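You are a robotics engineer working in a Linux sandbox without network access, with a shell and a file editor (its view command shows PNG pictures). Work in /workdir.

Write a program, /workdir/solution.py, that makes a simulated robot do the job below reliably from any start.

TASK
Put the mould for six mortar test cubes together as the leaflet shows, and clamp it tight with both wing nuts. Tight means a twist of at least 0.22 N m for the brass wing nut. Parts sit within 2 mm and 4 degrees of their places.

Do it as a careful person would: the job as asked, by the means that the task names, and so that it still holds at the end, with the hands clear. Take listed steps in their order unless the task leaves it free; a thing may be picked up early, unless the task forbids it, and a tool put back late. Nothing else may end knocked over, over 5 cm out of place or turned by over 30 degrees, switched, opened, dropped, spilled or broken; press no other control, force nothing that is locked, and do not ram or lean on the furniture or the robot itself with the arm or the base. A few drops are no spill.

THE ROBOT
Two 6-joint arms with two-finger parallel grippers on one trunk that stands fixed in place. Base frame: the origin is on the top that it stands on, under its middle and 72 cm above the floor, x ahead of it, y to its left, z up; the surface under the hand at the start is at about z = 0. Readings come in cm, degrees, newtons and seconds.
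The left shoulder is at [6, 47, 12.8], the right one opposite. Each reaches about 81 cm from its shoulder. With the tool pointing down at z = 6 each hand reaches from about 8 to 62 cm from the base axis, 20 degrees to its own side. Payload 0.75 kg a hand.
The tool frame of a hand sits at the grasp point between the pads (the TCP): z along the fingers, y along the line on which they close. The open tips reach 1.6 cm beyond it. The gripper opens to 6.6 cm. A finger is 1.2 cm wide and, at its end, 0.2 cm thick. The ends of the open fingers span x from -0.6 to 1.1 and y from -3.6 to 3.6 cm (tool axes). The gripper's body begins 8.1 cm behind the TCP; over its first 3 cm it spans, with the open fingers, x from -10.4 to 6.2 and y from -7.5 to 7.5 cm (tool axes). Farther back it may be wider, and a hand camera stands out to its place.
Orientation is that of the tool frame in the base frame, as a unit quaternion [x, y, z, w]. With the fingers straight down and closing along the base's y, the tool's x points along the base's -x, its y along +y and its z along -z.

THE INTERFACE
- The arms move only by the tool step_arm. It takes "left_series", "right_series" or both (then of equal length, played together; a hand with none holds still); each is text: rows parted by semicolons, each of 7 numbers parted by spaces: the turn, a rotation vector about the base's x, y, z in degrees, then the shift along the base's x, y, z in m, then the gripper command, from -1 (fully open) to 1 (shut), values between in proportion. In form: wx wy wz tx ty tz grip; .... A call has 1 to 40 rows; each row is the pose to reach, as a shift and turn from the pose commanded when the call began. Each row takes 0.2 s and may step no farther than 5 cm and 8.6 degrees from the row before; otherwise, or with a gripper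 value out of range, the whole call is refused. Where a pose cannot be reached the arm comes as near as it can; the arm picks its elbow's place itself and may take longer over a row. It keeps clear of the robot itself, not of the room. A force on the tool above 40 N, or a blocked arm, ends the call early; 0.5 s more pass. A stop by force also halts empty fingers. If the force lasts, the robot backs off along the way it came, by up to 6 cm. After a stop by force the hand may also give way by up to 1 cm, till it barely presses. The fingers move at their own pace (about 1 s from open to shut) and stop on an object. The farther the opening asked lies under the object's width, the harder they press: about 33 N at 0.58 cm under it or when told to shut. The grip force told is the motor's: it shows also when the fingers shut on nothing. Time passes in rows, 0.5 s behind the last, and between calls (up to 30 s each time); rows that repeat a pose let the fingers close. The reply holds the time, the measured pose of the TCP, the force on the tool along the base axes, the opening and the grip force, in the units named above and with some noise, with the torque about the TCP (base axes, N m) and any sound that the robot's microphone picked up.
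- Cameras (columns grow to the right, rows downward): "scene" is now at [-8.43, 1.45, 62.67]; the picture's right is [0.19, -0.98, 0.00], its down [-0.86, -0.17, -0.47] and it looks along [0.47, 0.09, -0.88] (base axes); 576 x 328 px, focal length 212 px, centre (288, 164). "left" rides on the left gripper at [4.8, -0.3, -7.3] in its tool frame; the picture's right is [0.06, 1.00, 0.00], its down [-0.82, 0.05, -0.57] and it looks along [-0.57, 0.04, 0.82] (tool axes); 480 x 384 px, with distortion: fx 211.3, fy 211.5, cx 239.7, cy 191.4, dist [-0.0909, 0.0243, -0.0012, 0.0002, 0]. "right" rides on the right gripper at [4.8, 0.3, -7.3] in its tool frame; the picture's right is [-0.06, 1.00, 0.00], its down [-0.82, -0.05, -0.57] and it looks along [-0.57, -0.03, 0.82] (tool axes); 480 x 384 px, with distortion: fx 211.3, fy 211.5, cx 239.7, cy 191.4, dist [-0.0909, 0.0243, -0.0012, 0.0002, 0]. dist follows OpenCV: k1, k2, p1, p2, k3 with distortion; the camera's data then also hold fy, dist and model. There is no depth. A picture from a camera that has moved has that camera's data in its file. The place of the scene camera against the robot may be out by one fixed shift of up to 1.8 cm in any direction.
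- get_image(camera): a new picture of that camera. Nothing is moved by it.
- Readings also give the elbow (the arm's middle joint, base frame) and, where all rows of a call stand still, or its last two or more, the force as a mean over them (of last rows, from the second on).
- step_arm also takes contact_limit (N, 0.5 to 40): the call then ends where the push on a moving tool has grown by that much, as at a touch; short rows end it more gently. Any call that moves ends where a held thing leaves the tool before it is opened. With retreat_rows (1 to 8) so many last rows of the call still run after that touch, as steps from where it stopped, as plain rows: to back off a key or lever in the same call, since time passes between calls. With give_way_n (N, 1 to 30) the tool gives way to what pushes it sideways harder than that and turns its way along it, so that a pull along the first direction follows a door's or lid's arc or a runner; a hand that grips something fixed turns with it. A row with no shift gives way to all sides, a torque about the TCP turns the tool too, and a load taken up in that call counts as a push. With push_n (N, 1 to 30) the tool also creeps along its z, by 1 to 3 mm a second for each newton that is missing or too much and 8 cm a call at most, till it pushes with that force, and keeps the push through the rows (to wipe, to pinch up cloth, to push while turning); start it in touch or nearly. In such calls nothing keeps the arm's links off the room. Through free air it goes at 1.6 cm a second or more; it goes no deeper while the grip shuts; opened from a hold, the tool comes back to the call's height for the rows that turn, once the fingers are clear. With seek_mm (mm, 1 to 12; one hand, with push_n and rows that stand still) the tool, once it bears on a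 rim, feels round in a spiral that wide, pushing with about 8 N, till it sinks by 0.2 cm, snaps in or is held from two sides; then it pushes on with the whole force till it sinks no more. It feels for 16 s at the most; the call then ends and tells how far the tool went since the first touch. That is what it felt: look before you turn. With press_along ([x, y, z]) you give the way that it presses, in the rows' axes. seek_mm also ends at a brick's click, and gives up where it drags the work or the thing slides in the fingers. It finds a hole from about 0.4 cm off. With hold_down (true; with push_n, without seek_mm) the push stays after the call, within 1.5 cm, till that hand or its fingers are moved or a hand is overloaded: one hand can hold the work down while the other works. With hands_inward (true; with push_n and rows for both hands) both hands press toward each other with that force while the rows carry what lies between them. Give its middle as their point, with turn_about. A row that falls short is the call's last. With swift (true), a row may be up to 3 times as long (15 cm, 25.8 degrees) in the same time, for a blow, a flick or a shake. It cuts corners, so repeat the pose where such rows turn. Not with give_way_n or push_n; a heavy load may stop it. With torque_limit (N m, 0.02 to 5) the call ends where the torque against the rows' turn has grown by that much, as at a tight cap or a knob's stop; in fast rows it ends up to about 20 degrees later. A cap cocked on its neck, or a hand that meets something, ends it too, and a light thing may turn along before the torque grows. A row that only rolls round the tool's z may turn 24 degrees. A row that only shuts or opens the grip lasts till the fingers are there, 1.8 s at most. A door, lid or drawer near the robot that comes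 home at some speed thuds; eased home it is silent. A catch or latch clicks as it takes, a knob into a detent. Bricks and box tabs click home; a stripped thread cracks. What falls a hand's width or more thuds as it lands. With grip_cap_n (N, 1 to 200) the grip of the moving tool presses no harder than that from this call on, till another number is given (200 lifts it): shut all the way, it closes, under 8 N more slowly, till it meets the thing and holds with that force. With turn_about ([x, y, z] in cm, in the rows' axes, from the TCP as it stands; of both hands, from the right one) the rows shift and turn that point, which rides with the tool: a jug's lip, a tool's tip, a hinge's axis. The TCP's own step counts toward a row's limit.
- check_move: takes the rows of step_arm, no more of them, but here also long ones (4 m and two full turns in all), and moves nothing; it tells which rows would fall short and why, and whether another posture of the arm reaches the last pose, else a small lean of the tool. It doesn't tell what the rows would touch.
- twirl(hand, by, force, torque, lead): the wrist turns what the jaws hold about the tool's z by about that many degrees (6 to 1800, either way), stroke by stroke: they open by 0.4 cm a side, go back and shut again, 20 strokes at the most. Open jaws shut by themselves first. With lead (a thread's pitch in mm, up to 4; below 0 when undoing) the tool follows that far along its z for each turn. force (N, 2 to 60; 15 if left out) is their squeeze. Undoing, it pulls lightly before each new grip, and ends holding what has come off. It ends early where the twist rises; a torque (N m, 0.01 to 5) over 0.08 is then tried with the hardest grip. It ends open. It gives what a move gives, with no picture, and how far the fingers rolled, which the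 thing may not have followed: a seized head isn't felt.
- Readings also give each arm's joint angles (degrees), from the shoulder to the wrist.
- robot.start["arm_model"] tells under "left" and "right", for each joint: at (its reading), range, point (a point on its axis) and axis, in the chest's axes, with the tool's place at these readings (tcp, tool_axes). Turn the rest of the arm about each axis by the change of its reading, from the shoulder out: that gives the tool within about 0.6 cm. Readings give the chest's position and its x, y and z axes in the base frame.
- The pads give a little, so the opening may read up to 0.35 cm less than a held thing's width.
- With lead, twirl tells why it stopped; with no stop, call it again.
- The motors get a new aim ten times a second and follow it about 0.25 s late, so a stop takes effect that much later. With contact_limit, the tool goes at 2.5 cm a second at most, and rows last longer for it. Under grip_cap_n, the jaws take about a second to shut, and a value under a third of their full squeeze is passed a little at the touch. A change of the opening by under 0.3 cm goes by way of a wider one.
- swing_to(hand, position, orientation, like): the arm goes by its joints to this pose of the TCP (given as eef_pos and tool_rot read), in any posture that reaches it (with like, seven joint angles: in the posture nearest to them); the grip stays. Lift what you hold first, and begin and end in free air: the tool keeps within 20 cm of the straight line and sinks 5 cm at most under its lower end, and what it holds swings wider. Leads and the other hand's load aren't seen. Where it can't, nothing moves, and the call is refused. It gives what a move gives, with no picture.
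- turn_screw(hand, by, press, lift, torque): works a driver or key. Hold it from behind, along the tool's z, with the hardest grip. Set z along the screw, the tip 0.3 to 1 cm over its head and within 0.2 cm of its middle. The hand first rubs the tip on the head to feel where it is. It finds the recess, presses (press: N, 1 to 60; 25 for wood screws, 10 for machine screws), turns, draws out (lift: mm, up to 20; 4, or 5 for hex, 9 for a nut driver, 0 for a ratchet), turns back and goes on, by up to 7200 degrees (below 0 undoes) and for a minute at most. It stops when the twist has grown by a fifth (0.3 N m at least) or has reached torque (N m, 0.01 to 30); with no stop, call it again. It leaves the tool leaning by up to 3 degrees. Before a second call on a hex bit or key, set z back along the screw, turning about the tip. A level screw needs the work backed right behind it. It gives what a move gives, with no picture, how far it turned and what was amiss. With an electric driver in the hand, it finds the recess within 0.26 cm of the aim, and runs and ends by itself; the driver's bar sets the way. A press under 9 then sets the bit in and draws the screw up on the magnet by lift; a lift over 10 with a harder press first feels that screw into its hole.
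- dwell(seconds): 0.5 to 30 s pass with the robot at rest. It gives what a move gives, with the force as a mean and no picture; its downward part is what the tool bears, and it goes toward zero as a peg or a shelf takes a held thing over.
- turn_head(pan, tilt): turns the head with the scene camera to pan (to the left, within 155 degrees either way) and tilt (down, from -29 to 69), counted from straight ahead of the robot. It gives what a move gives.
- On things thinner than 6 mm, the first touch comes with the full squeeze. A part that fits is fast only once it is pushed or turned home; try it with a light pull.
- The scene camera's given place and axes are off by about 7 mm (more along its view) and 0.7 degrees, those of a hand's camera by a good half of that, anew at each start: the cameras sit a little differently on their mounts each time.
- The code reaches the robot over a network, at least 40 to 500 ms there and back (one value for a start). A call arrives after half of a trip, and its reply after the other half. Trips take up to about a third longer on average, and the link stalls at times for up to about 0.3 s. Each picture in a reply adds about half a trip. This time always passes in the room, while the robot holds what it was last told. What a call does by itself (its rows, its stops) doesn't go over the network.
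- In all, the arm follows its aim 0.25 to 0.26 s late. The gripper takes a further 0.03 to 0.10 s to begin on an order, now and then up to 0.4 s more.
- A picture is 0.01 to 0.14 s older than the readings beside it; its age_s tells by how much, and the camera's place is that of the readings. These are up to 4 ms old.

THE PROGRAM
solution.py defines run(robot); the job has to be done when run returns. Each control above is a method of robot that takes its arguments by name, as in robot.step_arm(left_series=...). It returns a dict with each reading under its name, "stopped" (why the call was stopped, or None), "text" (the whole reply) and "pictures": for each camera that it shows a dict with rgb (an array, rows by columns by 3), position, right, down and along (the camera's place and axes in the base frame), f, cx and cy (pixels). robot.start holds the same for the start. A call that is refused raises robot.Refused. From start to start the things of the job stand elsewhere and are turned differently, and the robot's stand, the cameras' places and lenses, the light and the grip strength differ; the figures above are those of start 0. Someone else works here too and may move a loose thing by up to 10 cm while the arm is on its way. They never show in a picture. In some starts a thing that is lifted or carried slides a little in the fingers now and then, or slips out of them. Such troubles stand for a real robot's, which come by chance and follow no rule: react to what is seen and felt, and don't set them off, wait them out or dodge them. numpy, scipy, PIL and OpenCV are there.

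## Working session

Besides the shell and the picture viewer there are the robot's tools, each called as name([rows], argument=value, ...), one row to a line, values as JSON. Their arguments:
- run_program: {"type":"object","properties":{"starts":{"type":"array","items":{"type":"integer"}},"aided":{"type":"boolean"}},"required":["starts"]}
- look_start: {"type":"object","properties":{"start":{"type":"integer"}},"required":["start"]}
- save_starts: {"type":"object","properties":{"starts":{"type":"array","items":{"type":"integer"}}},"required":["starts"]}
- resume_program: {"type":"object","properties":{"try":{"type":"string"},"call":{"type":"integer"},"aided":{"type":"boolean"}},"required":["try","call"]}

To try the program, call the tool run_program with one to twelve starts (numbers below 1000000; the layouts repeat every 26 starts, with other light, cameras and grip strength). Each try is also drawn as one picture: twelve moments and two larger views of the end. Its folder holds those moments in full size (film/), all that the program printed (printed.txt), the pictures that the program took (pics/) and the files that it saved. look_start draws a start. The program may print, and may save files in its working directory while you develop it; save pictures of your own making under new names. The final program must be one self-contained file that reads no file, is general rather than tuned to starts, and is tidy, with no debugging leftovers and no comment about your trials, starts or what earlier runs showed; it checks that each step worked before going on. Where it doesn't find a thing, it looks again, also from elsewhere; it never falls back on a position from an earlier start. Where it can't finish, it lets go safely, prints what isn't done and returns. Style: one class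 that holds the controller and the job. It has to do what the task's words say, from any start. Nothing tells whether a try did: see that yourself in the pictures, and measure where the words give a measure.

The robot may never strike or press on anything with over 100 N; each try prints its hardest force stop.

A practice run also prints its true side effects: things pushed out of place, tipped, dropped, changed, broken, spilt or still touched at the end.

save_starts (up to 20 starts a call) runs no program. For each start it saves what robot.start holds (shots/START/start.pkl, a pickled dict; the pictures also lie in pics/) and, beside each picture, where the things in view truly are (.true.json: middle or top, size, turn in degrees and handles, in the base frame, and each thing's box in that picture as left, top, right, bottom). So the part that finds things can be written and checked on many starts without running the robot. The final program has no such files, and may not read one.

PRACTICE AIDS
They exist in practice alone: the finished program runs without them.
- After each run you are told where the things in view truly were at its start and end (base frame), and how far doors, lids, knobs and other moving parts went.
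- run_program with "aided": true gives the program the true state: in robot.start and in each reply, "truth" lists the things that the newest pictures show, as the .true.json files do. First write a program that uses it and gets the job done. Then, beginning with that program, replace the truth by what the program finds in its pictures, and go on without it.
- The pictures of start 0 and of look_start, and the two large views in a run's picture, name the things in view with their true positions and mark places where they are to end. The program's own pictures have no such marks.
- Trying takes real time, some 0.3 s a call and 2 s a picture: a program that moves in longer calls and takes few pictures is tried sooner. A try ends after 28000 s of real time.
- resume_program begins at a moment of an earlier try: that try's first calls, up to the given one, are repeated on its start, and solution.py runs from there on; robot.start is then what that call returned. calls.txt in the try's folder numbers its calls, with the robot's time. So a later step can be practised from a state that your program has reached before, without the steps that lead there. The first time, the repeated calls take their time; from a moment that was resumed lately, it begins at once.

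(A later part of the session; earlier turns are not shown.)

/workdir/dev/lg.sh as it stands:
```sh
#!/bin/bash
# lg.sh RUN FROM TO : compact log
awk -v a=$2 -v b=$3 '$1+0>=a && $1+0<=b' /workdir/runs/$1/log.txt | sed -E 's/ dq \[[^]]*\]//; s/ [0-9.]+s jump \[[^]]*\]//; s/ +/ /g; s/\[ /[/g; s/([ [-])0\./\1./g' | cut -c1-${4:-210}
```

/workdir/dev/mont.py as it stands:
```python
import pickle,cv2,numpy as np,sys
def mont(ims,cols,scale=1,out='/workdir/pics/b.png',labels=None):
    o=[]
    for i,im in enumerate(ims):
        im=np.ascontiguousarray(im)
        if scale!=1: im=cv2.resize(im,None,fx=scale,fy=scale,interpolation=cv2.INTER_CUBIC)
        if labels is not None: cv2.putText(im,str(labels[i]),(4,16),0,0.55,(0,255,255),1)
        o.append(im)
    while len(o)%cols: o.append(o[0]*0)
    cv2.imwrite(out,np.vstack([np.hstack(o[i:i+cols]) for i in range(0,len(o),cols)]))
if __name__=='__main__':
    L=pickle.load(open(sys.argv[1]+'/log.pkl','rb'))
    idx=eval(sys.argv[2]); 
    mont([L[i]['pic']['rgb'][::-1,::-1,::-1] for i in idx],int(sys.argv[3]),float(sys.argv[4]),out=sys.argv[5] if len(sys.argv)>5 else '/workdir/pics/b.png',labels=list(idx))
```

```bash
cd /workdir; cat src/p3_motion.py; python3 dev/build.py; cat dev/wrap.py
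```

```text
    # ------------------------------------------------------------------------ moving

    def swing(self, arm, joints):
        """Go by the joints to these angles; the commanded pose is then known exactly."""
        pose = forward(arm, joints + SAG)[0]
        with suppress(self.robot.Refused):
            self.read(self.robot.swing_to(hand=arm.name, position=pose[:3, 3].tolist(),
                                          orientation=Rotation.from_matrix(pose[:3, :3]).as_quat().tolist(),
                                          like=np.insert(joints / DEG, 2, 0).tolist()))
            arm.aim, arm.sag = joints + SAG, SAG

    def take_aim(self, arm):
        """After a stop, or at the start: command the pose that the arm already has."""
        arm.aim, arm.sag = arm.joints, SAG
        self.swing(arm, arm.joints)

    @staticmethod
    def series(arm, aims, grip):
        """The robot's rows that lead the commanded pose through sets of joint angles."""
        origin = forward(arm, arm.aim)[0]
        steps = [gap(forward(arm, aim)[0], origin) for aim in aims]
        rows = [np.r_[step[3:] / DEG, step[:3] / 100, grip] for step in steps]
        return {arm.name + '_series': ';'.join(' '.join(f'{value:.6f}' for value in row) for row in rows)}

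    def send(self, arm, aims, **limits):
        """Play one row for each set of joint angles; tells why the call was stopped, if it was."""
        self.read(self.robot.step_arm(**self.series(arm, aims, arm.grip), **limits))
        arm.aim, stopped = aims[-1], self.reply['stopped']
        if stopped:
            self.take_aim(arm)
        if arm.load and (arm.opening < arm.hold.grip.width / 2 or 'left the tool' in (stopped or '')):
            self.lose(arm.load)
        return stopped

    def play(self, arm, path, pressing=False, **limits):
        """Send the joints along a path, aiming ahead by each one's sag and by the dead band it has to take up."""
        for first in range(0, len(path), 26):
            aims, last = [arm.aim], arm.joints
            slack = old_slack = np.clip(arm.aim - arm.sag - last, -arm.band, arm.band)
            for joints in path[first:first + 26]:
                slack, last = np.clip(slack + 20 * (joints - last), -arm.band, arm.band), joints
                step = gap(forward(arm, joints + arm.sag + slack)[0], forward(arm, aims[-1])[0])
                parts = int(max(np.linalg.norm(step[:3]) / 4.6, np.linalg.norm(step[3:]) / (8.2 * DEG))) + 1
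                aims += list(np.linspace(aims[-1], joints + arm.sag + slack, parts + 1)[1:])
            stopped = self.send(arm, aims[1:] + aims[-1:], **limits)
            if stopped:
                return stopped
            lag, taken_up = arm.aim - arm.sag - arm.joints, np.abs(slack) > 0.99 * arm.band
            surprise = (lag - np.where(taken_up, slack, np.clip(lag, -arm.band, arm.band))) * (not pressing)
            if np.abs(surprise).max() > 3 * DEG:
                self.take_aim(arm)
                return 'it fell short'
            if len(path) < 6:
                turned = taken_up & (slack * old_slack < 0)
                arm.band = np.clip(arm.band + 0.12 * turned * surprise * np.sign(slack), DEAD_BAND / 2, DEAD_BAND * 2)
            arm.sag = arm.sag + 0.6 * surprise
        return None

    def joints_for(self, arm, pose, joints):
        offsets = self.state[arm.offsets]
        return backward(arm, pose @ inverse(nudge(self.state[arm.wobble])), joints + offsets) - offsets

    def arc(self, arm, joints, goal):
        """Joint angles that lead evenly to a pose, lifted where they would take the tool too low."""
        last = self.joints_for(arm, goal, usual_joints(arm, goal))
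        path, top = [], max(goal[2, 3], forward(arm, joints)[0][2, 3])
        for part in eased(np.abs(last - joints).max() / (4 * DEG))[:-1]:
            between = joints + part * (last - joints)
            pose = forward(arm, between)[0]
            lift = np.clip(self.raised(arm, pose)[2, 3] - pose[2, 3], 0, max(0, top - pose[2, 3]))
            path.append(backward(arm, level(z=lift) @ pose, between))
        return path + [last]

    def path(self, arm, goals, pace):
        """Joint angles that take the tool through true poses: along straight lines, where the joints allow it."""
        start, path = self.pose(arm), [arm.joints]
        for goal in goals:
            part = [path[-1]]
            for pose in line(arm, start, goal, pace):
                part.append(self.joints_for(arm, pose, part[-1]))
            awkward = pace > 2 and not all(usual_posture(arm, joints) for joints in part[1:])
            path += self.arc(arm, path[-1], goal) if awkward and within_limits(arm, goal) else part[1:]
            start = goal
        return path[1:]

    def move(self, arm, *goals, pace=3.2, **options):
        return self.play(arm, self.path(arm, goals, pace), **options)

    def miss(self, arm, goal):
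        """How far, sideways and in height, the fingertips or the foot of the load are off their goal."""
        points = np.array([(0.3, 3, 1.6), (0.3, -3, 1.6), (0.3, 0, -3)])
        if arm.load:
            foot = box(arm.load.shape.low, arm.load.shape.high * (1, 1, 0.5))
            points = apply(inverse(self.pose(arm)) @ self.pose(arm.load), foot)
        errors = apply(goal, points) - apply(self.pose(arm), points)
        return np.hypot(*errors[:, :2].T).max(), np.abs(errors[:, 2]).max()

    def settle(self, arm, goal, sideways, height):
        """Correct the tool until its readings put it at the goal."""
        for _ in range(5):
            if np.all(np.less(self.miss(arm, goal), (sideways, height))):
                return
            self.move(arm, goal, pace=1.5)

    @staticmethod
    def rolled(arm):
        """The last joint's angle, counted clockwise as seen from behind the tool."""
        return arm.joints[5] * np.sign(arm.axes[5] @ arm.home_tool[:3, 2])

    def roll(self, arm, angle, pace, **limits):
        """Turn the last joint alone, clockwise as seen from behind; the shoulder is eased first, lest it creep."""
        easy = np.where(np.arange(6) == 1, arm.joints + arm.sag, arm.aim)
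        if np.abs(easy - arm.aim).max() > 0.25 * DEG:
            self.send(arm, [easy] * 2)
        step = angle * np.sign(arm.axes[5] @ arm.home_tool[:3, 2]) * np.eye(6)[5]
        aims = list(np.linspace(arm.aim, arm.aim + step, int(abs(angle) / pace) + 2)[1:])
        return self.send(arm, aims + aims[-1:] * 2, **limits)

    def set_fingers(self, arm, opening):
        if grip_command(opening) != arm.grip:
            arm.grip = grip_command(opening)
            self.send(arm, [arm.aim] * 2)

    @staticmethod
    def excess(arm, pose):
        """By how much the wrist would have to stretch beyond its reach."""
        return np.linalg.norm(wrist_from_shoulder(arm, pose)) - WRIST_REACH

    def within_reach(self, arm, pose):
        """The pose, drawn towards the shoulder or away from it as far as it has to be."""
        outward = (pose[:3, 3] - arm.shoulder) * (1, 1, 0)
        pose = level(*unit(outward) * max(0, NEAREST - np.linalg.norm(outward))) @ pose
        for _ in range(3):
            inward = -unit(wrist_from_shoulder(arm, pose) * (1, 1, 0))
            pose = level(*inward * max(0, self.excess(arm, pose) + 0.5)) @ pose
        return pose

    def can_reach(self, arm, pose):
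        return self.excess(arm, pose) < 0 and abs(hand_angles(arm, pose)[0] - bearing(arm, pose)) < 160 * DEG

    def clear_of_base(self, arm, pose, opening, margin):
        """Whether the robot lets the hand come this near to the arm's own base, and nearer by a margin."""
        if np.hypot(*(cloud_of(hand_bodies(pose, opening)) - arm.shoulder)[:, :2].T).min() > 13.5:
            return True
        pose = level(*unit((arm.shoulder - pose[:3, 3]) * (1, 1, 0)) * margin) @ pose
        path = self.path(arm, [frame(pose[:3, :3], (27, 28 * arm.side, 20)), level(z=8) @ pose, pose], 5)
        aims = [joints + arm.sag for joints in path[::-max(3, len(path) // 40 + 1)][::-1]]
        with suppress(self.robot.Refused):
            return 'fall short' not in self.robot.check_move(**self.series(arm, aims, grip_command(opening)))['text']
        return False

    def raised(self, arm, *poses):
        """The first pose, lifted till the hand and its load pass over everything in all of them."""
        corners = [apply(pose, body.corners) for body, pose in hand_bodies(SAME, WIDE_OPEN)]
        if arm.load:
            corners.append(apply(inverse(self.pose(arm)) @ self.pose(arm.load), arm.load.shape.corners))
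        lowest = min(apply(pose, np.vstack(corners))[:, 2].min() for pose in poses)
        tallest = max([apply(pose, body.corners)[:, 2].max() for body, pose in self.standing()] + [STUD_TOP])
        return level(z=max(0, tallest + 1.8 - lowest)) @ poses[0]

    def standing(self, but=None):
        """The shapes and poses of the things that no hand holds."""
        return [(thing.shape, self.pose(thing)) for thing in self.things
                if thing is not but and not thing.lost and not hasattr(thing.parent, 'joints')]

    def way(self, arm, goal):
        """Poses that lead to a goal over the top of everything; large turns are made in the open."""
        start = self.pose(arm)
        stops = [self.within_reach(arm, self.raised(arm, pose)) for pose in (start, goal)]
        (yaw, tilt), (last_yaw, last_tilt) = hand_angles(arm, start), hand_angles(arm, goal)
        if np.hypot(last_yaw - yaw, np.linalg.norm(last_tilt - tilt)) > 60 * DEG:
            ends = [frame(stop[:3, :3], (25, 20 * arm.side, max(stop[2, 3] for stop in stops))) for stop in stops]
            place = self.raised(arm, *line(arm, *ends, 3))[:3, 3]
            turning = [self.within_reach(arm, frame(end[:3, :3], place)) for end in ends]
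            stops[1:1] = [stop for stop in turning if within_limits(arm, stop)]
        path = [start]
        for stop in stops + [goal]:
            if np.abs(gap(stop, path[-1]) * np.repeat([1, 20], 3)).max() > 0.3:
                path.append(stop)
        return path[1:]

    def travel(self, arm, goal):
        """Go to a pose, with the other arm out of the way; after a stop, draw back and try once more."""
        other = self.other(arm)
        for _ in range(2):
            path = self.way(arm, goal)
            if any((stop[1, 3] - self.pose(other)[1, 3]) * arm.side < 16 for stop in path[1:] + [goal]):
                self.park(other)
            stopped = self.move(arm, *path)
            if not stopped:
                if np.delete(np.abs(arm.sag - SAG), 1).max() > 0.9 * DEG:
                    self.swing(arm, self.joints_for(arm, goal, arm.joints))
                return
            self.move(arm, self.within_reach(arm, level(0, 2 * arm.side, 5) @ self.pose(arm)), pace=1.5)
            if not usual_posture(arm, arm.joints):
                self.swing(arm, usual_joints(arm, hand_at((27, 28 * arm.side, 26), -55 * DEG * arm.side)))
        raise RuntimeError(f'the {arm.name} arm was stopped on its way: {stopped}')

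    def other(self, arm):
        return self.right if arm is self.left else self.left

    def park(self, arm):
        self.travel(arm, hand_at((23, 28 * arm.side, 22), -55 * DEG * arm.side))

unused: []
1968 lines; over 120: []
"""dev-only: builds the program from src/, adds logging, overlays, checkpoints"""
import os
os.environ['OMP_NUM_THREADS']=os.environ['OPENBLAS_NUM_THREADS']='1'
import sys,pickle,time,glob,traceback,copy
sys.path.insert(0,'/workdir/dev')
SRC=''.join(open(f).read() for f in sorted(glob.glob('/workdir/src/p*.py')))
exec(compile(SRC,'built.py','exec'))
from viz import overlay
cv2.setNumThreads(1)
np.set_printoptions(precision=2,suppress=True,linewidth=250,floatmode='fixed')
D6=np.repeat([1,DEG],3)
ALL={**SHAPES,'f1':FINGERS[1],'f-1':FINGERS[-1],'gripper':GRIPPER,'trunk':TRUNK}; IDS={id(v):k for k,v in ALL.items()}
class P(pickle.Pickler):
    def persistent_id(s,o):
        if id(o) in IDS: return IDS[id(o)]
        if isinstance(o,np.ndarray) and o.dtype==np.float32 and o.ndim==3: return 'image'
class U(pickle.Unpickler):
    def persistent_load(s,k): return ALL.get(k)
def save(o,f): P(open(f,'wb')).dump(o)
def unsave(f): return U(open(f,'rb')).load()
class Proxy:
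    def __init__(s,r): s.r=r; s.n=0; s.start=r.start; s.Refused=r.Refused; s.last=None; s.truth=r.start.get('truth')
    def __getattr__(s,k):
        def f(**kw):
            s.n+=1; o=getattr(s.r,k)(**kw); s.last=o
            if k=='check_move': print(s.n,'CHECK',o['text'][:200].replace('\n',' '),file=open('checks.txt','a'))
            pass; s.truth=o.get('truth') or s.truth; return o
        return f
def upgrade(s):
    s.rack=s.things[1]
    for t in s.things:
        t.shape=SHAPES[t.kind]; t.__dict__.setdefault('rested',None); t.__dict__.setdefault('rank',0); t.__dict__.setdefault('waits',t.kind in HANDLING and getattr(t.parent,'kind','')!='plate')
    for a in s.arms.values(): a.__dict__.setdefault('hold',None)
class Dev(MouldJob):
    SKIP=('robot','log','reply','drops')
    drops=()
    def __init__(s,robot,resume=None):
        open('built.py','w').write(SRC); os.makedirs('ov',exist_ok=True); s.log=open('log.txt','w',buffering=1); p=Proxy(robot)
        if resume:
            d=unsave(resume); d=d[0] if isinstance(d,tuple) else d; p.n=d.pop('calls'); s.__dict__.update(d); s.robot=p; s.reply=robot.start; upgrade(s)
            p.start=dict(p.start); p.start['head pan, tilt']=getattr(s,'head',None) or p.start['head pan, tilt']
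        else: super().__init__(p); s.head=robot.start['head pan, tilt']
    def note(s,*a): print(s.robot.n,'t%.0f'%s.reply.get('clock',0),*[('%.2f'%x if isinstance(x,float) else str(np.array(x)).replace('\n','') if isinstance(x,list) else x) for x in a],file=s.log)
    def dump(s): return dict({k:v for k,v in s.__dict__.items() if k not in s.SKIP and not callable(v)},calls=s.robot.n)
    def checkpoint(s,label):
        s.send(s.left,[s.left.aim]*2)
        save(s.dump(),f'{label}.pkl'); s.note('CHECKPOINT',label)
    def play(s,arm,path,**k):
        if arm.load and path and s.drops and s.drops[0][0]==arm.load.kind and not k.get('pressing') and len(s.drops[0])>2:
            # dev only: open the fingers after some cm of path, as a stand-in for a slip
            pts=np.array([forward(arm,q)[0][:3,3] for q in [arm.joints]+path]); d=np.cumsum(np.linalg.norm(np.diff(pts,axis=0),axis=1))
            if d[-1]>=s.drops[0][1]:
                n=int(np.searchsorted(d,s.drops[0][1]))+1; how=s.drops.pop(0); super().play(arm,path[:n]); s.note('INDUCED DROP',str(how),s.pose(arm)[:3,3])
                t=arm.load; arm.load=None
                if len(how)>2: s.move(arm,level(*how[2][:3])@about(s.pose(t)[:3,3],s.pose(t)[:3,:3]@np.radians(how[2][3:]))@s.pose(arm))
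                s.set_fingers(arm,min(6.6,arm.hold.grip.width+.8)); s.send(arm,[arm.aim]*3); s.set_fingers(arm,0); s.lose(t)
            s.drops[0][1]-=d[-1]
        o=super().play(arm,path,**k)
        if path:
            r=s.reply; s.note(' mv',arm.name[0],len(path),'P' if k.get('pressing') else '','at',s.pose(arm)[:3,3],'err',gap(forward(arm,arm.joints)[0],forward(arm,path[-1])[0])/D6,'dq',(arm.joints-path[-1])/DEG,'F',r[arm.name+'_contact_force'],o or '')
        return o
    def send(s,arm,aims,**k):
        # dev only: (kind, cm) or (kind, cm, ) opens the fingers on the move, as a stand-in for a slip
        if arm.load and s.drops: s.drops.sort(key=lambda d:d[0]!=arm.load.number) if isinstance(s.drops[0][0],int) else None
        if arm.load and s.drops and len(s.drops[0])==2 and s.drops[0][0] in (arm.load.kind,arm.load.number):
            pts=np.array([forward(arm,q)[0][:3,3] for q in [arm.aim]+list(aims)]); d=np.cumsum(np.linalg.norm(np.diff(pts,axis=0),axis=1))
            if d[-1]>=s.drops[0][1] and len(aims)>8:
                n=min(int(np.searchsorted(d,s.drops[0][1])),len(aims)-3); how=s.drops.pop(0); aims=aims[:n+3]; key=arm.name+'_series'
                a=s.series(arm,aims,1.0)[key].split(';'); b=s.series(arm,aims,grip_command(arm.hold.grip.width+.7))[key].split(';')
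                s.read(s.robot.step_arm(**{key:';'.join(a[:n]+b[n:]+b[-1:]*2)})); arm.aim=aims[-1]; s.note('INDUCED DROP',str(how),s.pose(arm)[:3,3])
                return super().send(arm,[arm.aim]*6)
            s.drops[0][1]-=d[-1]
        return super().send(arm,aims,**k)
    def read(s,reply):
        super().read(reply)
        if hasattr(s,'things') and reply.get('text') and any(w in reply['text'] for w in('sound','short','heard','thud','click')): s.note('TEXT',[l for l in reply['text'].split('\n') if any(w in l for w in('sound','short','heard','thud','click'))].__repr__()[:400])
    def lose(s,t):
        s.note('LOST',t.kind,t.number,s.pose(t)[:3,3],[f.name for f in traceback.extract_stack()[-6:-1]],s.reply.get('stopped')); (print(s.robot.n,'lost',t.kind[:4],traceback.extract_stack()[-2].name,end='; ') if traceback.extract_stack()[-2].name!='send' else print('drop',end='; ')); super().lose(t)
    def snap(s,arm=None):
        p=super().snap(arm); p.name=arm.name if arm else 'scene'; p.n=s.robot.n; p.rgb=cv2.imencode('.png',s.robot.last['pictures'][p.name]['rgb'])[1]; return p
    def sup(s): return ' '.join('%s%d:%.0f/%d'%(t.kind[:2],t.number,100*s.seen.support[t.number],s.seen.shown[t.number]) for t in s.things if s.seen.shown[t.number]>=12)
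    def fit(s,pic,thing=None,with_fingers=False):
        if getattr(s,'choosing',0): return super().fit(pic,thing,with_fingers)
        t0=time.process_time(); T0=s.locate_camera(pic)[0]
        save((s.dump(),pic,thing,with_fingers,s.robot.truth),f'ov/{pic.n:04d}.pkl')
        super().fit(pic,thing,with_fingers)
        held=[f'{a.name[0]}-held {s.state[a.load.span]/D6}' for a in s.arms.values() if a.load]
        s.note(' see',pic.name[0],'%.1fs'%(time.process_time()-t0),'jump',gap(s.locate_camera(pic)[0],T0)/D6,s.sup(),*held,'NOTMET' if thing and not s.met(thing) else '')
        cv2.imwrite(f'ov/{pic.n:04d}.jpg',overlay(globals(),s,pic,2,with_fingers),[1,88])
    def choose(s,pics,thing,parent,poses,spread,pivot=None,needed=0):
        save((s.dump(),pics,thing,(parent,poses,spread),s.robot.truth),f'ov/{pics[-1].n:04d}{"c" if pivot is None else "s"}.pkl'); t0=time.process_time()
        s.choosing=1; super().choose(pics,thing,parent,poses,spread,pivot,needed); s.choosing=0
        s.note(' chose','%.1fs'%(time.process_time()-t0),s.sup())
        for pic in pics: cv2.imwrite(f'ov/{pic.n:04d}{"" if pivot is None else "s"}.jpg',overlay(globals(),s,pic,2),[1,88])
def go(robot,fn,resume=None,drops=()):
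    J=Dev(robot,resume); J.drops=[list(d) for d in drops]
    try: fn(J)
    except Exception: print(" < ".join(f.name for f in traceback.extract_tb(sys.exc_info()[2])[::-1]),repr(sys.exc_info()[1])); J.note('EXC',traceback.format_exc())
    print('end call',J.robot.n,'t%.0f'%J.reply['clock'],'cpu%.0f'%time.process_time())
def load(path):
    """offline: the job as it was just before a picture was fitted (or pictures chosen from)"""
    o=unsave(path); J=MouldJob.__new__(MouldJob); J.__dict__.update(o[0]); J.note=print; J.truth=o[-1]; upgrade(J); pic=o[1]
    if isinstance(pic,dict):
        pic=Record(**pic); pic.arm=J.arms.get(pic.arm); pic.error=J.scene_error; pic.subject=None; pic.name=pic.arm.name if pic.arm else 'scene'
        pic.hands=[part for each in J.arms.values() if each is not pic.arm for part in J.hand(each)]
    for p in pic if isinstance(pic,list) else [pic]: p.image=cv2.GaussianBlur(cv2.imdecode(p.rgb,1).astype(np.float32),(0,0),0.6)
    return (J,pic)+tuple(o[2:-1])
def which_start(): return int(os.getcwd().split('start')[-1]) if 'start' in os.getcwd() else os.getcwd()
def which(robot):
    for n in range(40):
        s=pickle.load(open(f'/workdir/shots/{n}/start.pkl','rb'))
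        if np.abs(np.array(s['pictures']['scene']['position'])-robot.start['pictures']['scene']['position']).max()<.02: return n
```

```bash
cd /workdir; dev/lg.sh 028_start38 335 420 200 | grep -v ' mv' | cut -c1-230; cat dev/show.py
```

```text
335 t743 see r pl0:55/77 pa2:79/12 pa5:76/90 pa8:86/57 pa9:80/23 mi10:87/167 ou11:88/102 ou12:82/34 nu15:85/21 nu16:85/24 r-held [-.08 -.03 -.08 -.70 .72 -.47] 
337 t746 see r pl0:57/56 pa5:78/116 pa8:81/99 pa9:83/97 mi10:88/159 ou11:83/96 ou12:87/32 nu15:64/21 nu16:81/22 r-held [-.11 -.04 -.09 -.60 -.65 -.43] 
340 t755 see r pl0:63/35 pa2:87/33 pa4:70/30 pa5:85/115 mi10:64/120 ou11:87/155 ou12:81/139 nu15:85/21 nu16:88/16 r-held [-.11 -.04 -.07 -.51 -.77 -.31] 
342 t759 see l pl0:78/87 pa2:78/31 pa5:82/29 mi10:78/84 ou11:68/66 ou12:83/81 nu15:77/55 nu16:85/33 r-held [-.11 -.04 -.07 -.50 -.79 -.30] 
344 t761 see r pl0:59/35 pa2:89/35 pa4:81/101 pa5:83/115 mi10:64/119 ou11:85/158 ou12:81/144 nu15:86/22 nu16:88/21 r-held [-.11 -.04 -.07 -.51 -.64 -.26] 
345 t761 see l pl0:82/86 pa2:80/31 pa5:81/28 mi10:75/84 ou11:66/67 ou12:85/77 nu15:77/55 nu16:84/33 r-held [-.11 -.03 -.07 -.52 -.62 -.20] 
348 t769 offset [-.05 -.05 5.18 -.15 -.00 -.28]
350 t772 see r pl0:63/24 pa2:88/20 pa4:68/100 pa5:67/111 mi10:71/127 ou11:86/152 ou12:84/157 nu15:66/22 r-held [-.12 -.03 -.06 -.77 -.75 -.47] 
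350 t772 lowered 4.10 [-.05 .02 4.16 .17 .48 .38]
352 t777 see r pl0:55/22 pa2:87/22 pa4:73/80 pa5:81/105 mi10:70/133 ou11:83/138 ou12:83/162 nu15:78/12 r-held [-.13 -.03 -.05 -.78 -.78 -.46] 
352 t777 lowered 2.50 [-.06 -.03 2.64 .35 .25 .23]
356 t782 choose partition [16]
356 t782 chose 1.0s pl0:79/122 pa2:70/80 pa4:75/110 pa5:75/53 mi10:71/231 ou11:81/222 ou12:84/267 yo13:79/17 nu15:82/80 nu16:84/45
356 t782 seated? partition [-.05 -.04 -.01 .19 -.11 .03]
356 t782 plan partition right .12 5.50 .00 right .02 5.50 .00 True [22.29 -9.34 1.01]
358 t789 see r pl0:79/67 pa3:66/22 pa6:66/34 pa7:80/33 pa8:80/32 pa9:86/30 mi10:63/54 ou11:79/116 ou12:83/87 yo14:86/107 nu15:75/13 nu16:81/18 
360 t794 see r pl0:86/67 pa3:72/23 pa6:69/96 pa7:76/89 pa8:84/39 pa9:86/32 mi10:51/53 ou11:77/126 ou12:82/79 yo14:86/106 nu15:76/15 nu16:85/21 
362 t798 see r pl0:83/64 pa3:89/13 pa6:85/103 pa7:79/105 pa8:85/65 pa9:85/34 mi10:30/27 ou11:72/108 ou12:83/53 yo14:80/85 nu16:82/22 
364 t802 grip partition 5.41 [-.01 .03 .01 -.10 -.10 -.07]
365 t802 see r pl0:82/58 pa3:89/13 pa6:85/85 pa7:79/105 pa8:84/65 pa9:84/34 mi10:35/27 ou11:70/105 ou12:84/53 yo14:74/83 r-held [-.09 -.02 -.05 -.42 -.21 -.23] 
367 t805 see r pl0:86/63 pa3:76/24 pa6:74/113 pa7:77/86 pa8:83/40 pa9:86/31 mi10:52/49 ou11:76/121 ou12:79/74 yo14:84/104 nu15:74/15 r-held [-.12 -.05 -.00 -.23 -.27 -.06] 
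369 t814 see r pl0:66/130 pa2:87/12 pa3:84/31 pa5:78/15 pa6:85/113 mi10:82/136 ou11:77/168 ou12:87/116 nu15:85/19 r-held [-.11 -.04 -.02 -.48 -.40 -.19] 
371 t818 see l pl0:74/144 pa2:88/33 pa6:80/31 mi10:85/185 ou11:85/173 ou12:84/119 nu16:84/58 r-held [-.11 -.04 -.02 -.51 -.38 -.14] 
373 t820 see r pl0:69/132 pa2:87/12 pa3:82/32 pa5:77/16 pa6:86/113 mi10:83/144 ou11:80/179 ou12:83/117 nu15:85/20 r-held [-.11 -.05 -.02 -.57 -.35 -.29] 
374 t820 see l pl0:77/141 pa2:86/34 pa6:82/30 mi10:85/186 ou11:86/173 ou12:86/120 nu16:84/57 r-held [-.11 -.04 -.01 -.55 -.34 -.22] 
377 t827 offset [-.01 .01 5.41 -.04 .08 -.09]
379 t830 see r pl0:74/109 pa2:87/13 pa3:83/66 pa5:80/15 pa6:83/111 mi10:84/168 ou11:74/204 ou12:83/123 nu15:85/19 r-held [-.10 -.05 -.03 -.99 -.49 -.44] 
379 t830 lowered 4.10 [.10 .01 4.34 .43 .10 .29]
381 t834 see r pl0:74/121 pa2:86/15 pa3:80/53 pa5:90/12 pa6:81/104 mi10:84/199 ou11:61/219 ou12:84/124 nu15:87/19 r-held [-.12 -.05 -.01 -.96 -.53 -.46] 
381 t834 lowered 2.40 [.07 -.03 2.54 .48 -.39 .19]
385 t839 choose partition [-17]
385 t839 chose .9s pl0:57/277 pa2:86/46 pa3:78/42 pa4:82/30 pa5:81/26 pa6:16/60 pa9:63/14 mi10:83/368 ou11:67/390 ou12:85/261 yo13:73/24 yo14:76/16 nu15:85/20 nu16:85/68
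385 t839 choose partition [-17 -6 -4 1 6 33 39 43 42 7 -14 -15 -21 -21 -20]
385 t839 chose 15.1s pl0:69/270 pa2:86/46 pa3:78/41 pa4:82/30 pa5:81/26 pa6:77/134 mi10:84/368 ou11:68/381 ou12:85/258 yo13:73/24 yo14:75/16 nu15:84/20 nu16:85/68
385 t839 seated? partition [.02 -.05 2.46 .19 -.14 .10]
392 t867 choose partition [-3]
392 t867 chose .9s pl0:67/234 pa2:87/47 pa3:79/43 pa4:79/31 pa5:82/26 pa6:43/108 pa9:75/14 mi10:80/374 ou11:79/396 ou12:84/267 yo13:83/24 yo14:71/17 nu15:85/19 nu16:85/68
392 t867 choose partition [7 25 27 33 33 -10 -18 -24 -30 -24 -25 -28 -34 -30 -31]
392 t867 chose 13.2s pl0:72/231 pa2:87/47 pa3:79/43 pa4:80/31 pa5:82/26 pa6:73/119 mi10:81/373 ou11:79/394 ou12:83/267 yo13:82/24 yo14:72/17 nu15:86/19 nu16:85/68
392 t867 seated? partition [.05 -.03 1.07 -.25 .05 .02]
399 t894 choose partition [0]
399 t894 chose 1.1s pl0:69/235 pa2:87/47 pa3:80/43 pa4:85/31 pa5:83/26 pa6:45/107 pa9:72/14 mi10:81/374 ou11:78/396 ou12:83/264 yo13:84/24 yo14:76/17 nu15:85/19 nu16:86/68
399 t894 choose partition [1 29 32 33 29 -18 -19 -24 -30 -27 -24 -28 -31 -31 -34]
399 t894 chose 15.2s pl0:73/232 pa2:87/47 pa3:82/43 pa4:85/31 pa5:84/26 pa6:73/119 mi10:81/373 ou11:79/393 ou12:83/264 yo13:75/24 yo14:76/17 nu15:85/19 nu16:86/68
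399 t894 seated? partition [.03 -.03 .98 -.27 .03 -.01]
406 t923 choose partition [7]
406 t923 chose 1.2s pl0:68/235 pa2:86/47 pa3:77/43 pa4:77/32 pa5:81/27 pa6:52/109 pa9:77/14 mi10:82/371 ou11:80/397 ou12:84/263 yo13:80/24 yo14:82/15 nu15:85/19 nu16:87/69
406 t923 seated? partition [-.02 .10 .19 -.10 -.04 .04]
406 t923 plan partition right .09 5.50 .00 right .05 5.50 .00 True [21.92 -3.71 1.03]
408 t929 see r pl0:78/72 pa3:49/34 pa4:90/12 pa6:64/34 pa7:68/36 pa8:70/35 pa9:81/32 mi10:64/60 ou11:72/116 ou12:83/95 nu15:80/15 nu16:84/19 
410 t933 see r pl0:77/70 pa3:58/25 pa4:90/13 pa6:64/28 pa7:69/96 pa8:72/89 pa9:84/38 mi10:63/62 ou11:68/124 ou12:79/95 nu15:78/16 nu16:85/19 
413 t937 see r pl0:85/68 pa3:68/27 pa4:90/12 pa6:60/31 pa7:84/102 pa8:81/104 pa9:83/75 mi10:42/43 ou11:62/100 ou12:86/76 nu16:82/24 
415 t941 grip partition 5.41 [-.00 .04 -.02 -.16 -.11 .01]
416 t941 see r pl0:84/62 pa3:72/27 pa4:89/13 pa6:66/32 pa7:79/89 pa8:80/106 pa9:84/65 mi10:31/39 ou11:55/73 ou12:86/72 r-held [-.06 -.03 -.08 -1.45 2.37 -.94] 
418 t944 see r pl0:79/62 pa3:61/26 pa4:90/13 pa6:68/28 pa7:77/114 pa8:77/87 pa9:83/40 mi10:61/61 ou11:65/103 ou12:85/92 nu15:81/16 r-held [-.15 -.04 -.06 -.27 -.40 -.26] 
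"""show.py RUN 'n1,n2' cols scale [crop x0,y0,x1,y1 in the upright 2x overlay]"""
import sys,cv2,numpy as np; sys.path.insert(0,'/workdir/dev')
from mont import mont
r=sys.argv[1]; ns=[int(x) for x in sys.argv[2].split(',')]
ims=[cv2.imread(f'/workdir/runs/{r}/ov/{n:04d}.jpg') for n in ns]
ims=[np.pad(i,((0,max(0,768-i.shape[0])),(0,0),(0,0)))[:,(i.shape[1]-960)//2:][:,:960] for i in ims]
if len(sys.argv)>5: x0,y0,x1,y1=eval(sys.argv[5]); ims=[i[y0:y1,x0:x1] for i in ims]
mont(ims,int(sys.argv[3]),float(sys.argv[4]),labels=ns)
```

```bash
cd /workdir; sed -n 1,330p src/p1_geometry.py
```

```text
"""Put the mould for six mortar cubes together and clamp it with both wing nuts.

Lengths are in cm and angles in radians unless a name says otherwise.  One Kalman filter holds the
poses of the parts, the errors of the joints and the mounts of the cameras; it is fed by fitting the
edges of the parts' models to the pictures.  A part's frame has its origin in the middle of its foot,
x across the mould, y along it and z up.
"""
from contextlib import suppress
from itertools import combinations, islice, product
from types import SimpleNamespace as Record

import cv2
import numpy as np
from scipy.spatial import ConvexHull, cKDTree
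from scipy.spatial.transform import Rotation

DEG = np.pi / 180
X, Y, Z = np.eye(3)
SAME = np.eye(4)


# ---------------------------------------------------------------------------- poses

def unit(v):
    return v / np.maximum(np.linalg.norm(v, axis=-1, keepdims=True), 1e-9)


def frame(rotation, place=(0, 0, 0)):
    pose = np.eye(4)
    pose[:3, :3], pose[:3, 3] = rotation, place
    return pose


def turn(vector):
    return cv2.Rodrigues(np.asarray(vector, float))[0]


def turn_vector(rotation):
    return Rotation.from_matrix(rotation).as_rotvec()


def spin(vector):
    return frame(turn(vector))


def level(x=0.0, y=0.0, z=0.0, yaw=0.0):
    return frame(turn(yaw * Z), (x, y, z))


def both_ways(x, y, z):
    return [level(x, y, z), level(x, y, z, np.pi)]


def about(point, vector):
    """A turn about an axis through a point."""
    return level(*point) @ spin(vector) @ level(*-point)


def nudge(step):
    return frame(turn(step[3:]), step[:3])


def inverse(pose):
    return frame(pose[:3, :3].T, -pose[:3, :3].T @ pose[:3, 3])


def apply(pose, points):
    return points @ pose[:3, :3].T + pose[:3, 3]


def gap(goal, pose):
    """Shift and turn, along the base axes, that take pose to goal."""
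    return np.r_[goal[:3, 3] - pose[:3, 3], turn_vector(goal[:3, :3] @ pose[:3, :3].T)]


def angle_between(pose, other):
    return np.linalg.norm(gap(pose, other)[3:])


def adjoint(pose):
    """Takes a small step in the pose's own axes to a twist about the base origin."""
    result = np.zeros((6, 6))
    result[:3, :3] = result[3:, 3:] = pose[:3, :3]
    result[:3, 3:] = np.cross(pose[:3, 3], pose[:3, :3].T).T
    return result


def heading(pose):
    return np.arctan2(pose[1, 0] - pose[0, 1], pose[0, 0] + pose[1, 1])


def tilt_of(tool):
    """How far a tool leans from pointing straight down, in degrees."""
    return np.arccos(np.clip(-tool[2, 2], -1, 1)) / DEG


def wrap(angle):
    return (angle + np.pi) % (2 * np.pi) - np.pi


def ramp(value, low, high):
    return np.clip((value - low) / (high - low), 0, 1)


DOWN = spin(np.pi * Y)
CUBE_TURNS = Rotation.create_group('O').as_matrix()


def hand_at(place, yaw, lean=0.0):
    """A tool pose: its camera looks towards yaw, and its fingers lean that way from straight down."""
    return level(*place, yaw) @ spin(-lean * Y) @ DOWN


# ---------------------------------------------------------------------------- shapes

EDGE, HOLE, ROD = range(3)


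def edge(a, b, face, other_face, kind=EDGE, radius=0.0):
    """Rows of point, direction, both faces' normals, radius, kind and spacing along one edge."""
    a, b = np.asarray(a, float), np.asarray(b, float)
    length = np.linalg.norm(b - a)
    count = max(1, round(length / 0.2 - 0.8))
    return [np.r_[a + (b - a) * (k + 1) / (count + 1), unit(b - a), face, other_face, radius, kind, length / count]
            for k in range(count)]


def ring(centre, radius, kind=EDGE):
    rows = []
    for angle in np.arange(14) * np.pi / 7:
        out = turn(angle * Z) @ X
        rows.append(np.r_[centre + radius * out, np.cross(Z, out), Z, -out if kind == HOLE else out,
                          0, kind, radius * np.pi / 7])
    return [rows]


def rod(x, y, low, high, radius, kind=ROD):
    return [edge((x, y, low), (x, y, high), Z, Z, kind, side * radius) for side in (1, -1)]


def prism(outline, low, high, axes=np.eye(3), foot=True):
    """Edges of an anticlockwise outline drawn out from low to high along the third of the axes."""
    corners = np.c_[outline, np.zeros(len(outline))]
    along = unit(np.roll(corners, -1, 0) - corners)
    convex = np.cross(along, np.roll(along, -1, 0))[:, 2] > 0
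    corners, normals, up = corners @ axes, np.cross(along, Z) @ axes, axes[2]
    edges = []
    for i in range(len(corners)):
        j = (i + 1) % len(corners)
        edges.append(edge(corners[i] + high * up, corners[j] + high * up, up, normals[i]))
        if foot:
            edges.append(edge(corners[i] + low * up, corners[j] + low * up, -up, normals[i]))
            if convex[i]:
                edges.append(edge(corners[j] + low * up, corners[j] + high * up, normals[i], normals[j]))
    return edges


def rectangle(x, y):
    return [(-x, -y), (x, -y), (x, y), (-x, y)]


def box(low, high):
    return np.array(list(product(*zip(low, high))), float)


def block(x, y, high, low=0.0, at=(0, 0)):
    return box((-x, -y, low), (x, y, high)) + (*at, 0)


def shape(colour, edges, solids, blocks=(), halo=-0.015):
    """Edges to fit, convex solids that take up room and hide what is behind them, and blocks to search for."""
    rows = np.array([np.r_[row, number] for number, rows in enumerate(edges) for row in rows]).reshape(-1, 16)
    hulls = [ConvexHull(corners) for corners in solids]
    planes = [np.unique(hull.equations.round(5), axis=0) for hull in hulls]
    most = max(len(p) for p in planes)
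    cloud = [np.linspace(a, b, int(np.linalg.norm(b - a) / 0.4) + 2)
             for hull in hulls for facet in hull.simplices for a, b in combinations(hull.points[np.sort(facet)], 2)]
    corners = np.vstack(solids)
    low, high = corners.min(0), corners.max(0)
    return Record(colour=colour, point=rows[:, :3], along=rows[:, 3:6], face=rows[:, 6:9], other_face=rows[:, 9:12],
                  radius=rows[:, 12], kind=rows[:, 13], spacing=rows[:, 14], number=rows[:, 15], halo=halo,
                  planes=np.array([np.resize(p, (most, 4)) for p in planes]), cloud=np.unique(np.vstack(cloud), axis=0),
                  corners=corners, low=low, high=high, middle=(low + high) / 2, half=(high - low) / 2, blocks=blocks)


PLATE_TOP, WALL_HEIGHT, STUD_TOP, PIN_TOP = 1.0, 5.0, 8.1, 2.6
STUD_Y, WALL_X, YOKE_FOOT = 10.8, 6.2, 5.2
GROOVES = (-8.4, -2.8, 2.8, 8.4)
RACK_PLACES = list(product((-4.3, 4.3), (-6.3, -2.1, 2.1, 6.3)))
RACK_FLOOR, RACK_TOP = 0.4, 1.6
UPRIGHT = np.array([X, Z, -Y])


def plate_shape():
    edges = prism(rectangle(8.17, 13.47), 0, 0.96, foot=False)
    solids = [block(8.2, 13.5, 0.96)]
    for side in (1, -1):
        edges += rod(0, side * STUD_Y, 1.8, 7.8, 0.4)
        solids.append(block(0.3, 0.3, 8.0, at=(0, side * STUD_Y)))
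        for x, y in ((0, 5.6), (WALL_X, STUD_Y), (-WALL_X, STUD_Y)):
            edges += rod(x, side * y, 1.2, 2.3, 0.245)
            solids.append(block(0.17, 0.17, PIN_TOP, at=(x, side * y)))
    return shape('grey', edges, solids, [block(8.2, 13.5, PLATE_TOP)])


def wall_shape(colour, half, hole, both_sides):
    """A wall whose grooves face +x, or both ways."""
    side = [(0.6, -half)]
    for y in GROOVES:
        side += [(0.6, y - 0.34), (0.3, y - 0.34), (0.3, y + 0.34), (0.6, y + 0.34)]
    side.append((0.6, half))
    outline = side + ([(-x, -y) for x, y in side] if both_sides else [(-0.6, half), (-0.6, -half)])
    edges = prism(outline, 0, WALL_HEIGHT)
    for y in (hole, -hole):
        edges += ring(y * Y + WALL_HEIGHT * Z, 0.29, HOLE)
    solids = [box((-0.3 if both_sides else -0.6, -half, 0), (0.3, half, WALL_HEIGHT))]
    solids += [box((-0.6, side[i][1], 0), (0.6, side[i + 1][1], WALL_HEIGHT)) for i in range(0, 17, 4)]
    return shape(colour, edges, solids, [block(0.6, half, WALL_HEIGHT)])


def partition_shape():
    """A slab whose top and foot are chamfered all round."""
    chamfer, edges = 0.125, []
    corners = np.c_[rectangle(2.75, 0.3), np.zeros(4)]
    inner = corners - chamfer * np.sign(corners)
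    for i, (out, last_out) in enumerate(((-X, Y), (-Y, -X), (X, -Y), (Y, X))):
        edges.append(edge(corners[i - 1] + chamfer * Z, corners[i - 1] + (5 - chamfer) * Z, out, last_out))
        for up, end in ((Z, 5 * Z), (-Z, 0 * Z)):
            edges.append(edge(inner[i - 1] + end, inner[i] + end, up, unit(up + out)))
            edges.append(edge(*corners[[i - 1, i]] + end - chamfer * up, out, unit(up + out)))
    solid = np.vstack([block(2.75, 0.3, 5 - chamfer, chamfer), block(2.75 - chamfer, 0.3 - chamfer, 5)])
    return shape('shiny', edges, [solid], [block(2.75, 0.3, 5.0)])


def rack_shape():
    """A board with slots, known by the partitions that stand in it."""
    solids = [box((-8, a, 0), (8, b, RACK_TOP)) for a, b in ((-8, -6.6), (-6, -2.4), (-1.8, 1.8), (2.4, 6), (6.6, 8))]
    solids += [box((a, -8, 0), (b, 8, RACK_TOP)) for a, b in ((-8, -7.05), (-1.55, 1.55), (7.05, 8))]
    solids += [block(8, 8, RACK_FLOOR)]
    return shape('grey', [], solids, [block(2.75, 0.3, 5.4, RACK_TOP, at) for at in RACK_PLACES])


def yoke_shape():
    outline = [(-7.6, 0), (-6.9, 0), (-6.9, 0.8), (6.9, 0.8), (6.9, 0), (7.6, 0), (7.6, 1.8), (-7.6, 1.8)]
    solids = [block(7.6, 1.2, 1.8, 0.8)] + [block(0.35, 1.2, 1.8, at=(x, 0)) for x in (7.25, -7.25)]
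    return shape('red', prism(outline, -1.2, 1.2, UPRIGHT) + ring(1.8 * Z, 0.47, HOLE), solids, solids[:1])


def nut_shape():
    wing = [(0.65, 0.4), (2.0, 1.25), (2.0, 2.03), (1.71, 2.28), (1.13, 2.28), (0.6, 1.13)]
    edges = ring(1.13 * Z, 0.8) + ring(1.13 * Z, 0.425, HOLE) + rod(0, 0, 0, 1.13, 0.8, EDGE)
    solids = [np.array([turn(k * np.pi / 5 * Z) @ (0.8, 0, z) for k in range(10) for z in (0, 1.13)])]
    for axes in (UPRIGHT, UPRIGHT * (-1, -1, 1)):
        edges += prism(wing, -0.2, 0.2, axes)
        solids.append(np.array([(*corner, side) for corner in wing for side in (0.2, -0.2)]) @ axes)
    blocks = [block(0.7, 0.7, 1.13)] + [block(0.55, 0.25, 2.2, 0.9, (x, 0)) for x in (1.45, -1.45)]
    return shape('brass', edges, solids, blocks)


def finger_shape(side):
    """One finger in the tool's axes, with its pad at y = 0."""
    mirror = np.array([1, side, 1])
    outlines = [((-0.195, 0.018, 1.35), (-2.139, 0.559, -4.0), (-1, -1, 0)),
                ((-0.15, -0.007, 1.518), (0.70, -0.008, 1.622), (0, 0, 1)),
                ((0.94, 0.323, 1.3), (1.792, 2.207, -3.0), (0.5, 1, 0))]
    edges = [edge(a * mirror, b * mirror, unit(out * mirror), -unit(out * mirror)) for a, b, out in outlines]
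    blade = [(-0.2, 0, 1.52), (-0.2, 0.2, 1.52), (0.75, 0, 1.62), (0.75, 0.2, 1.62), (0.95, 0, 1.3), (0.95, 0.32, 1.3),
             (-3.25, 0.85, -7), (-3.05, 2.25, -7), (1.8, 2.25, -2.95), (2.05, 0.35, -3.5), (1.9, 2.85, -7)]
    knuckle = [(1.7, 2.2, -2.9), (2.1, 0.35, -3.6), (3.1, 0.6, -4.9), (3.2, 2.0, -4.7), (1.9, 3.3, -4.7),
               (3.3, 3.1, -5.6), (3.2, 0.7, -6.6), (-1.9, 4.9, -7.5), (2.9, 3.9, -7), (-1.9, 0.9, -7.5)]
    return shape('black', edges, [np.array(blade) * mirror, np.array(knuckle) * mirror], halo=0.14)


SHAPES = {'plate': plate_shape(), 'rack': rack_shape(), 'partition': partition_shape(), 'yoke': yoke_shape(),
          'nut': nut_shape(), 'middle wall': wall_shape('green', 9.5, 5.6, True),
          'outer wall': wall_shape('blue', 12.0, STUD_Y, False)}
FINGERS = {side: finger_shape(side) for side in (1, -1)}
GRIPPER = shape('black', [], [box((-3.5, -7.5, -22), (6.2, 7.5, -8.1)), box((-10.4, -2.5, -20), (0, 2.5, -8.1)),
                              box((3.5, -2.2, -8.1), (6.2, 2.2, -7))])
TRUNK = shape('black', [], [block(4, 4, 30), block(6, 6, 13, at=(6, 47)), block(6, 6, 13, at=(6, -47))])


def hand_bodies(tool, opening):
    return [(FINGERS[side], tool @ level(y=side * opening / 2)) for side in (1, -1)] + [(GRIPPER, tool)]


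def cloud_of(bodies):
    return np.vstack([apply(pose, body.cloud) for body, pose in bodies])


def clearance(points, bodies):
    """About the least distance, up to 1.5, from points to shapes at their poses; below zero inside them."""
    least = 1.5
    for body, pose in bodies:
        local = apply(inverse(pose), points)
        local = local[(np.abs(local - body.middle) < body.half + least).all(1)]
        heights = np.tensordot(local, body.planes[..., :3], (1, 2)) + body.planes[..., 3]
        least = heights.max(-1).min(initial=least)
    return least


def room(bodies, others):
    return min(clearance(cloud_of(others), bodies), clearance(cloud_of(bodies), others))


# ---------------------------------------------------------------------------- pictures

def camera_frame(data):
    axes = np.array([data['right'], data['down'], data['along']]).T
    return frame(Rotation.from_matrix(axes).as_matrix(), data['position'])


def project(lens, points):
    """Pixels of points given in the camera's axes."""
    depth = np.maximum(points[..., 2], 0.3)
    x, y = points[..., 0] / depth, points[..., 1] / depth
    k1, k2, p1, p2 = lens.distortion[:4]
    r2 = np.minimum(x * x + y * y, 4)
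    scale = 1 + k1 * r2 + k2 * r2 * r2
    return np.stack([lens.fx * (x * scale + 2 * p1 * x * y + p2 * (r2 + 2 * x * x)) + lens.cx,
                     lens.fy * (y * scale + 2 * p2 * x * y + p1 * (r2 + 2 * y * y)) + lens.cy], -1)


def ground(lens, camera, pixels, height):
    """Where the rays of pixels meet a level plane."""
    matrix = np.array([[lens.fx, 0, lens.cx], [0, lens.fy, lens.cy], [0, 0, 1]])
    flat = cv2.undistortPoints(np.asarray(pixels, float).reshape(-1, 1, 2), matrix, lens.distortion)[:, 0]
    rays = np.c_[flat, np.ones(len(flat))] @ camera[:3, :3].T
    return camera[:3, 3] + rays * ((height - camera[2, 3]) / np.minimum(rays[:, 2], -1e-3))[:, None]
```

```bash
cd /workdir; python3 dev/show.py 028_start38 379,381,385,406 2 0.9
```

```text
(no output)
```

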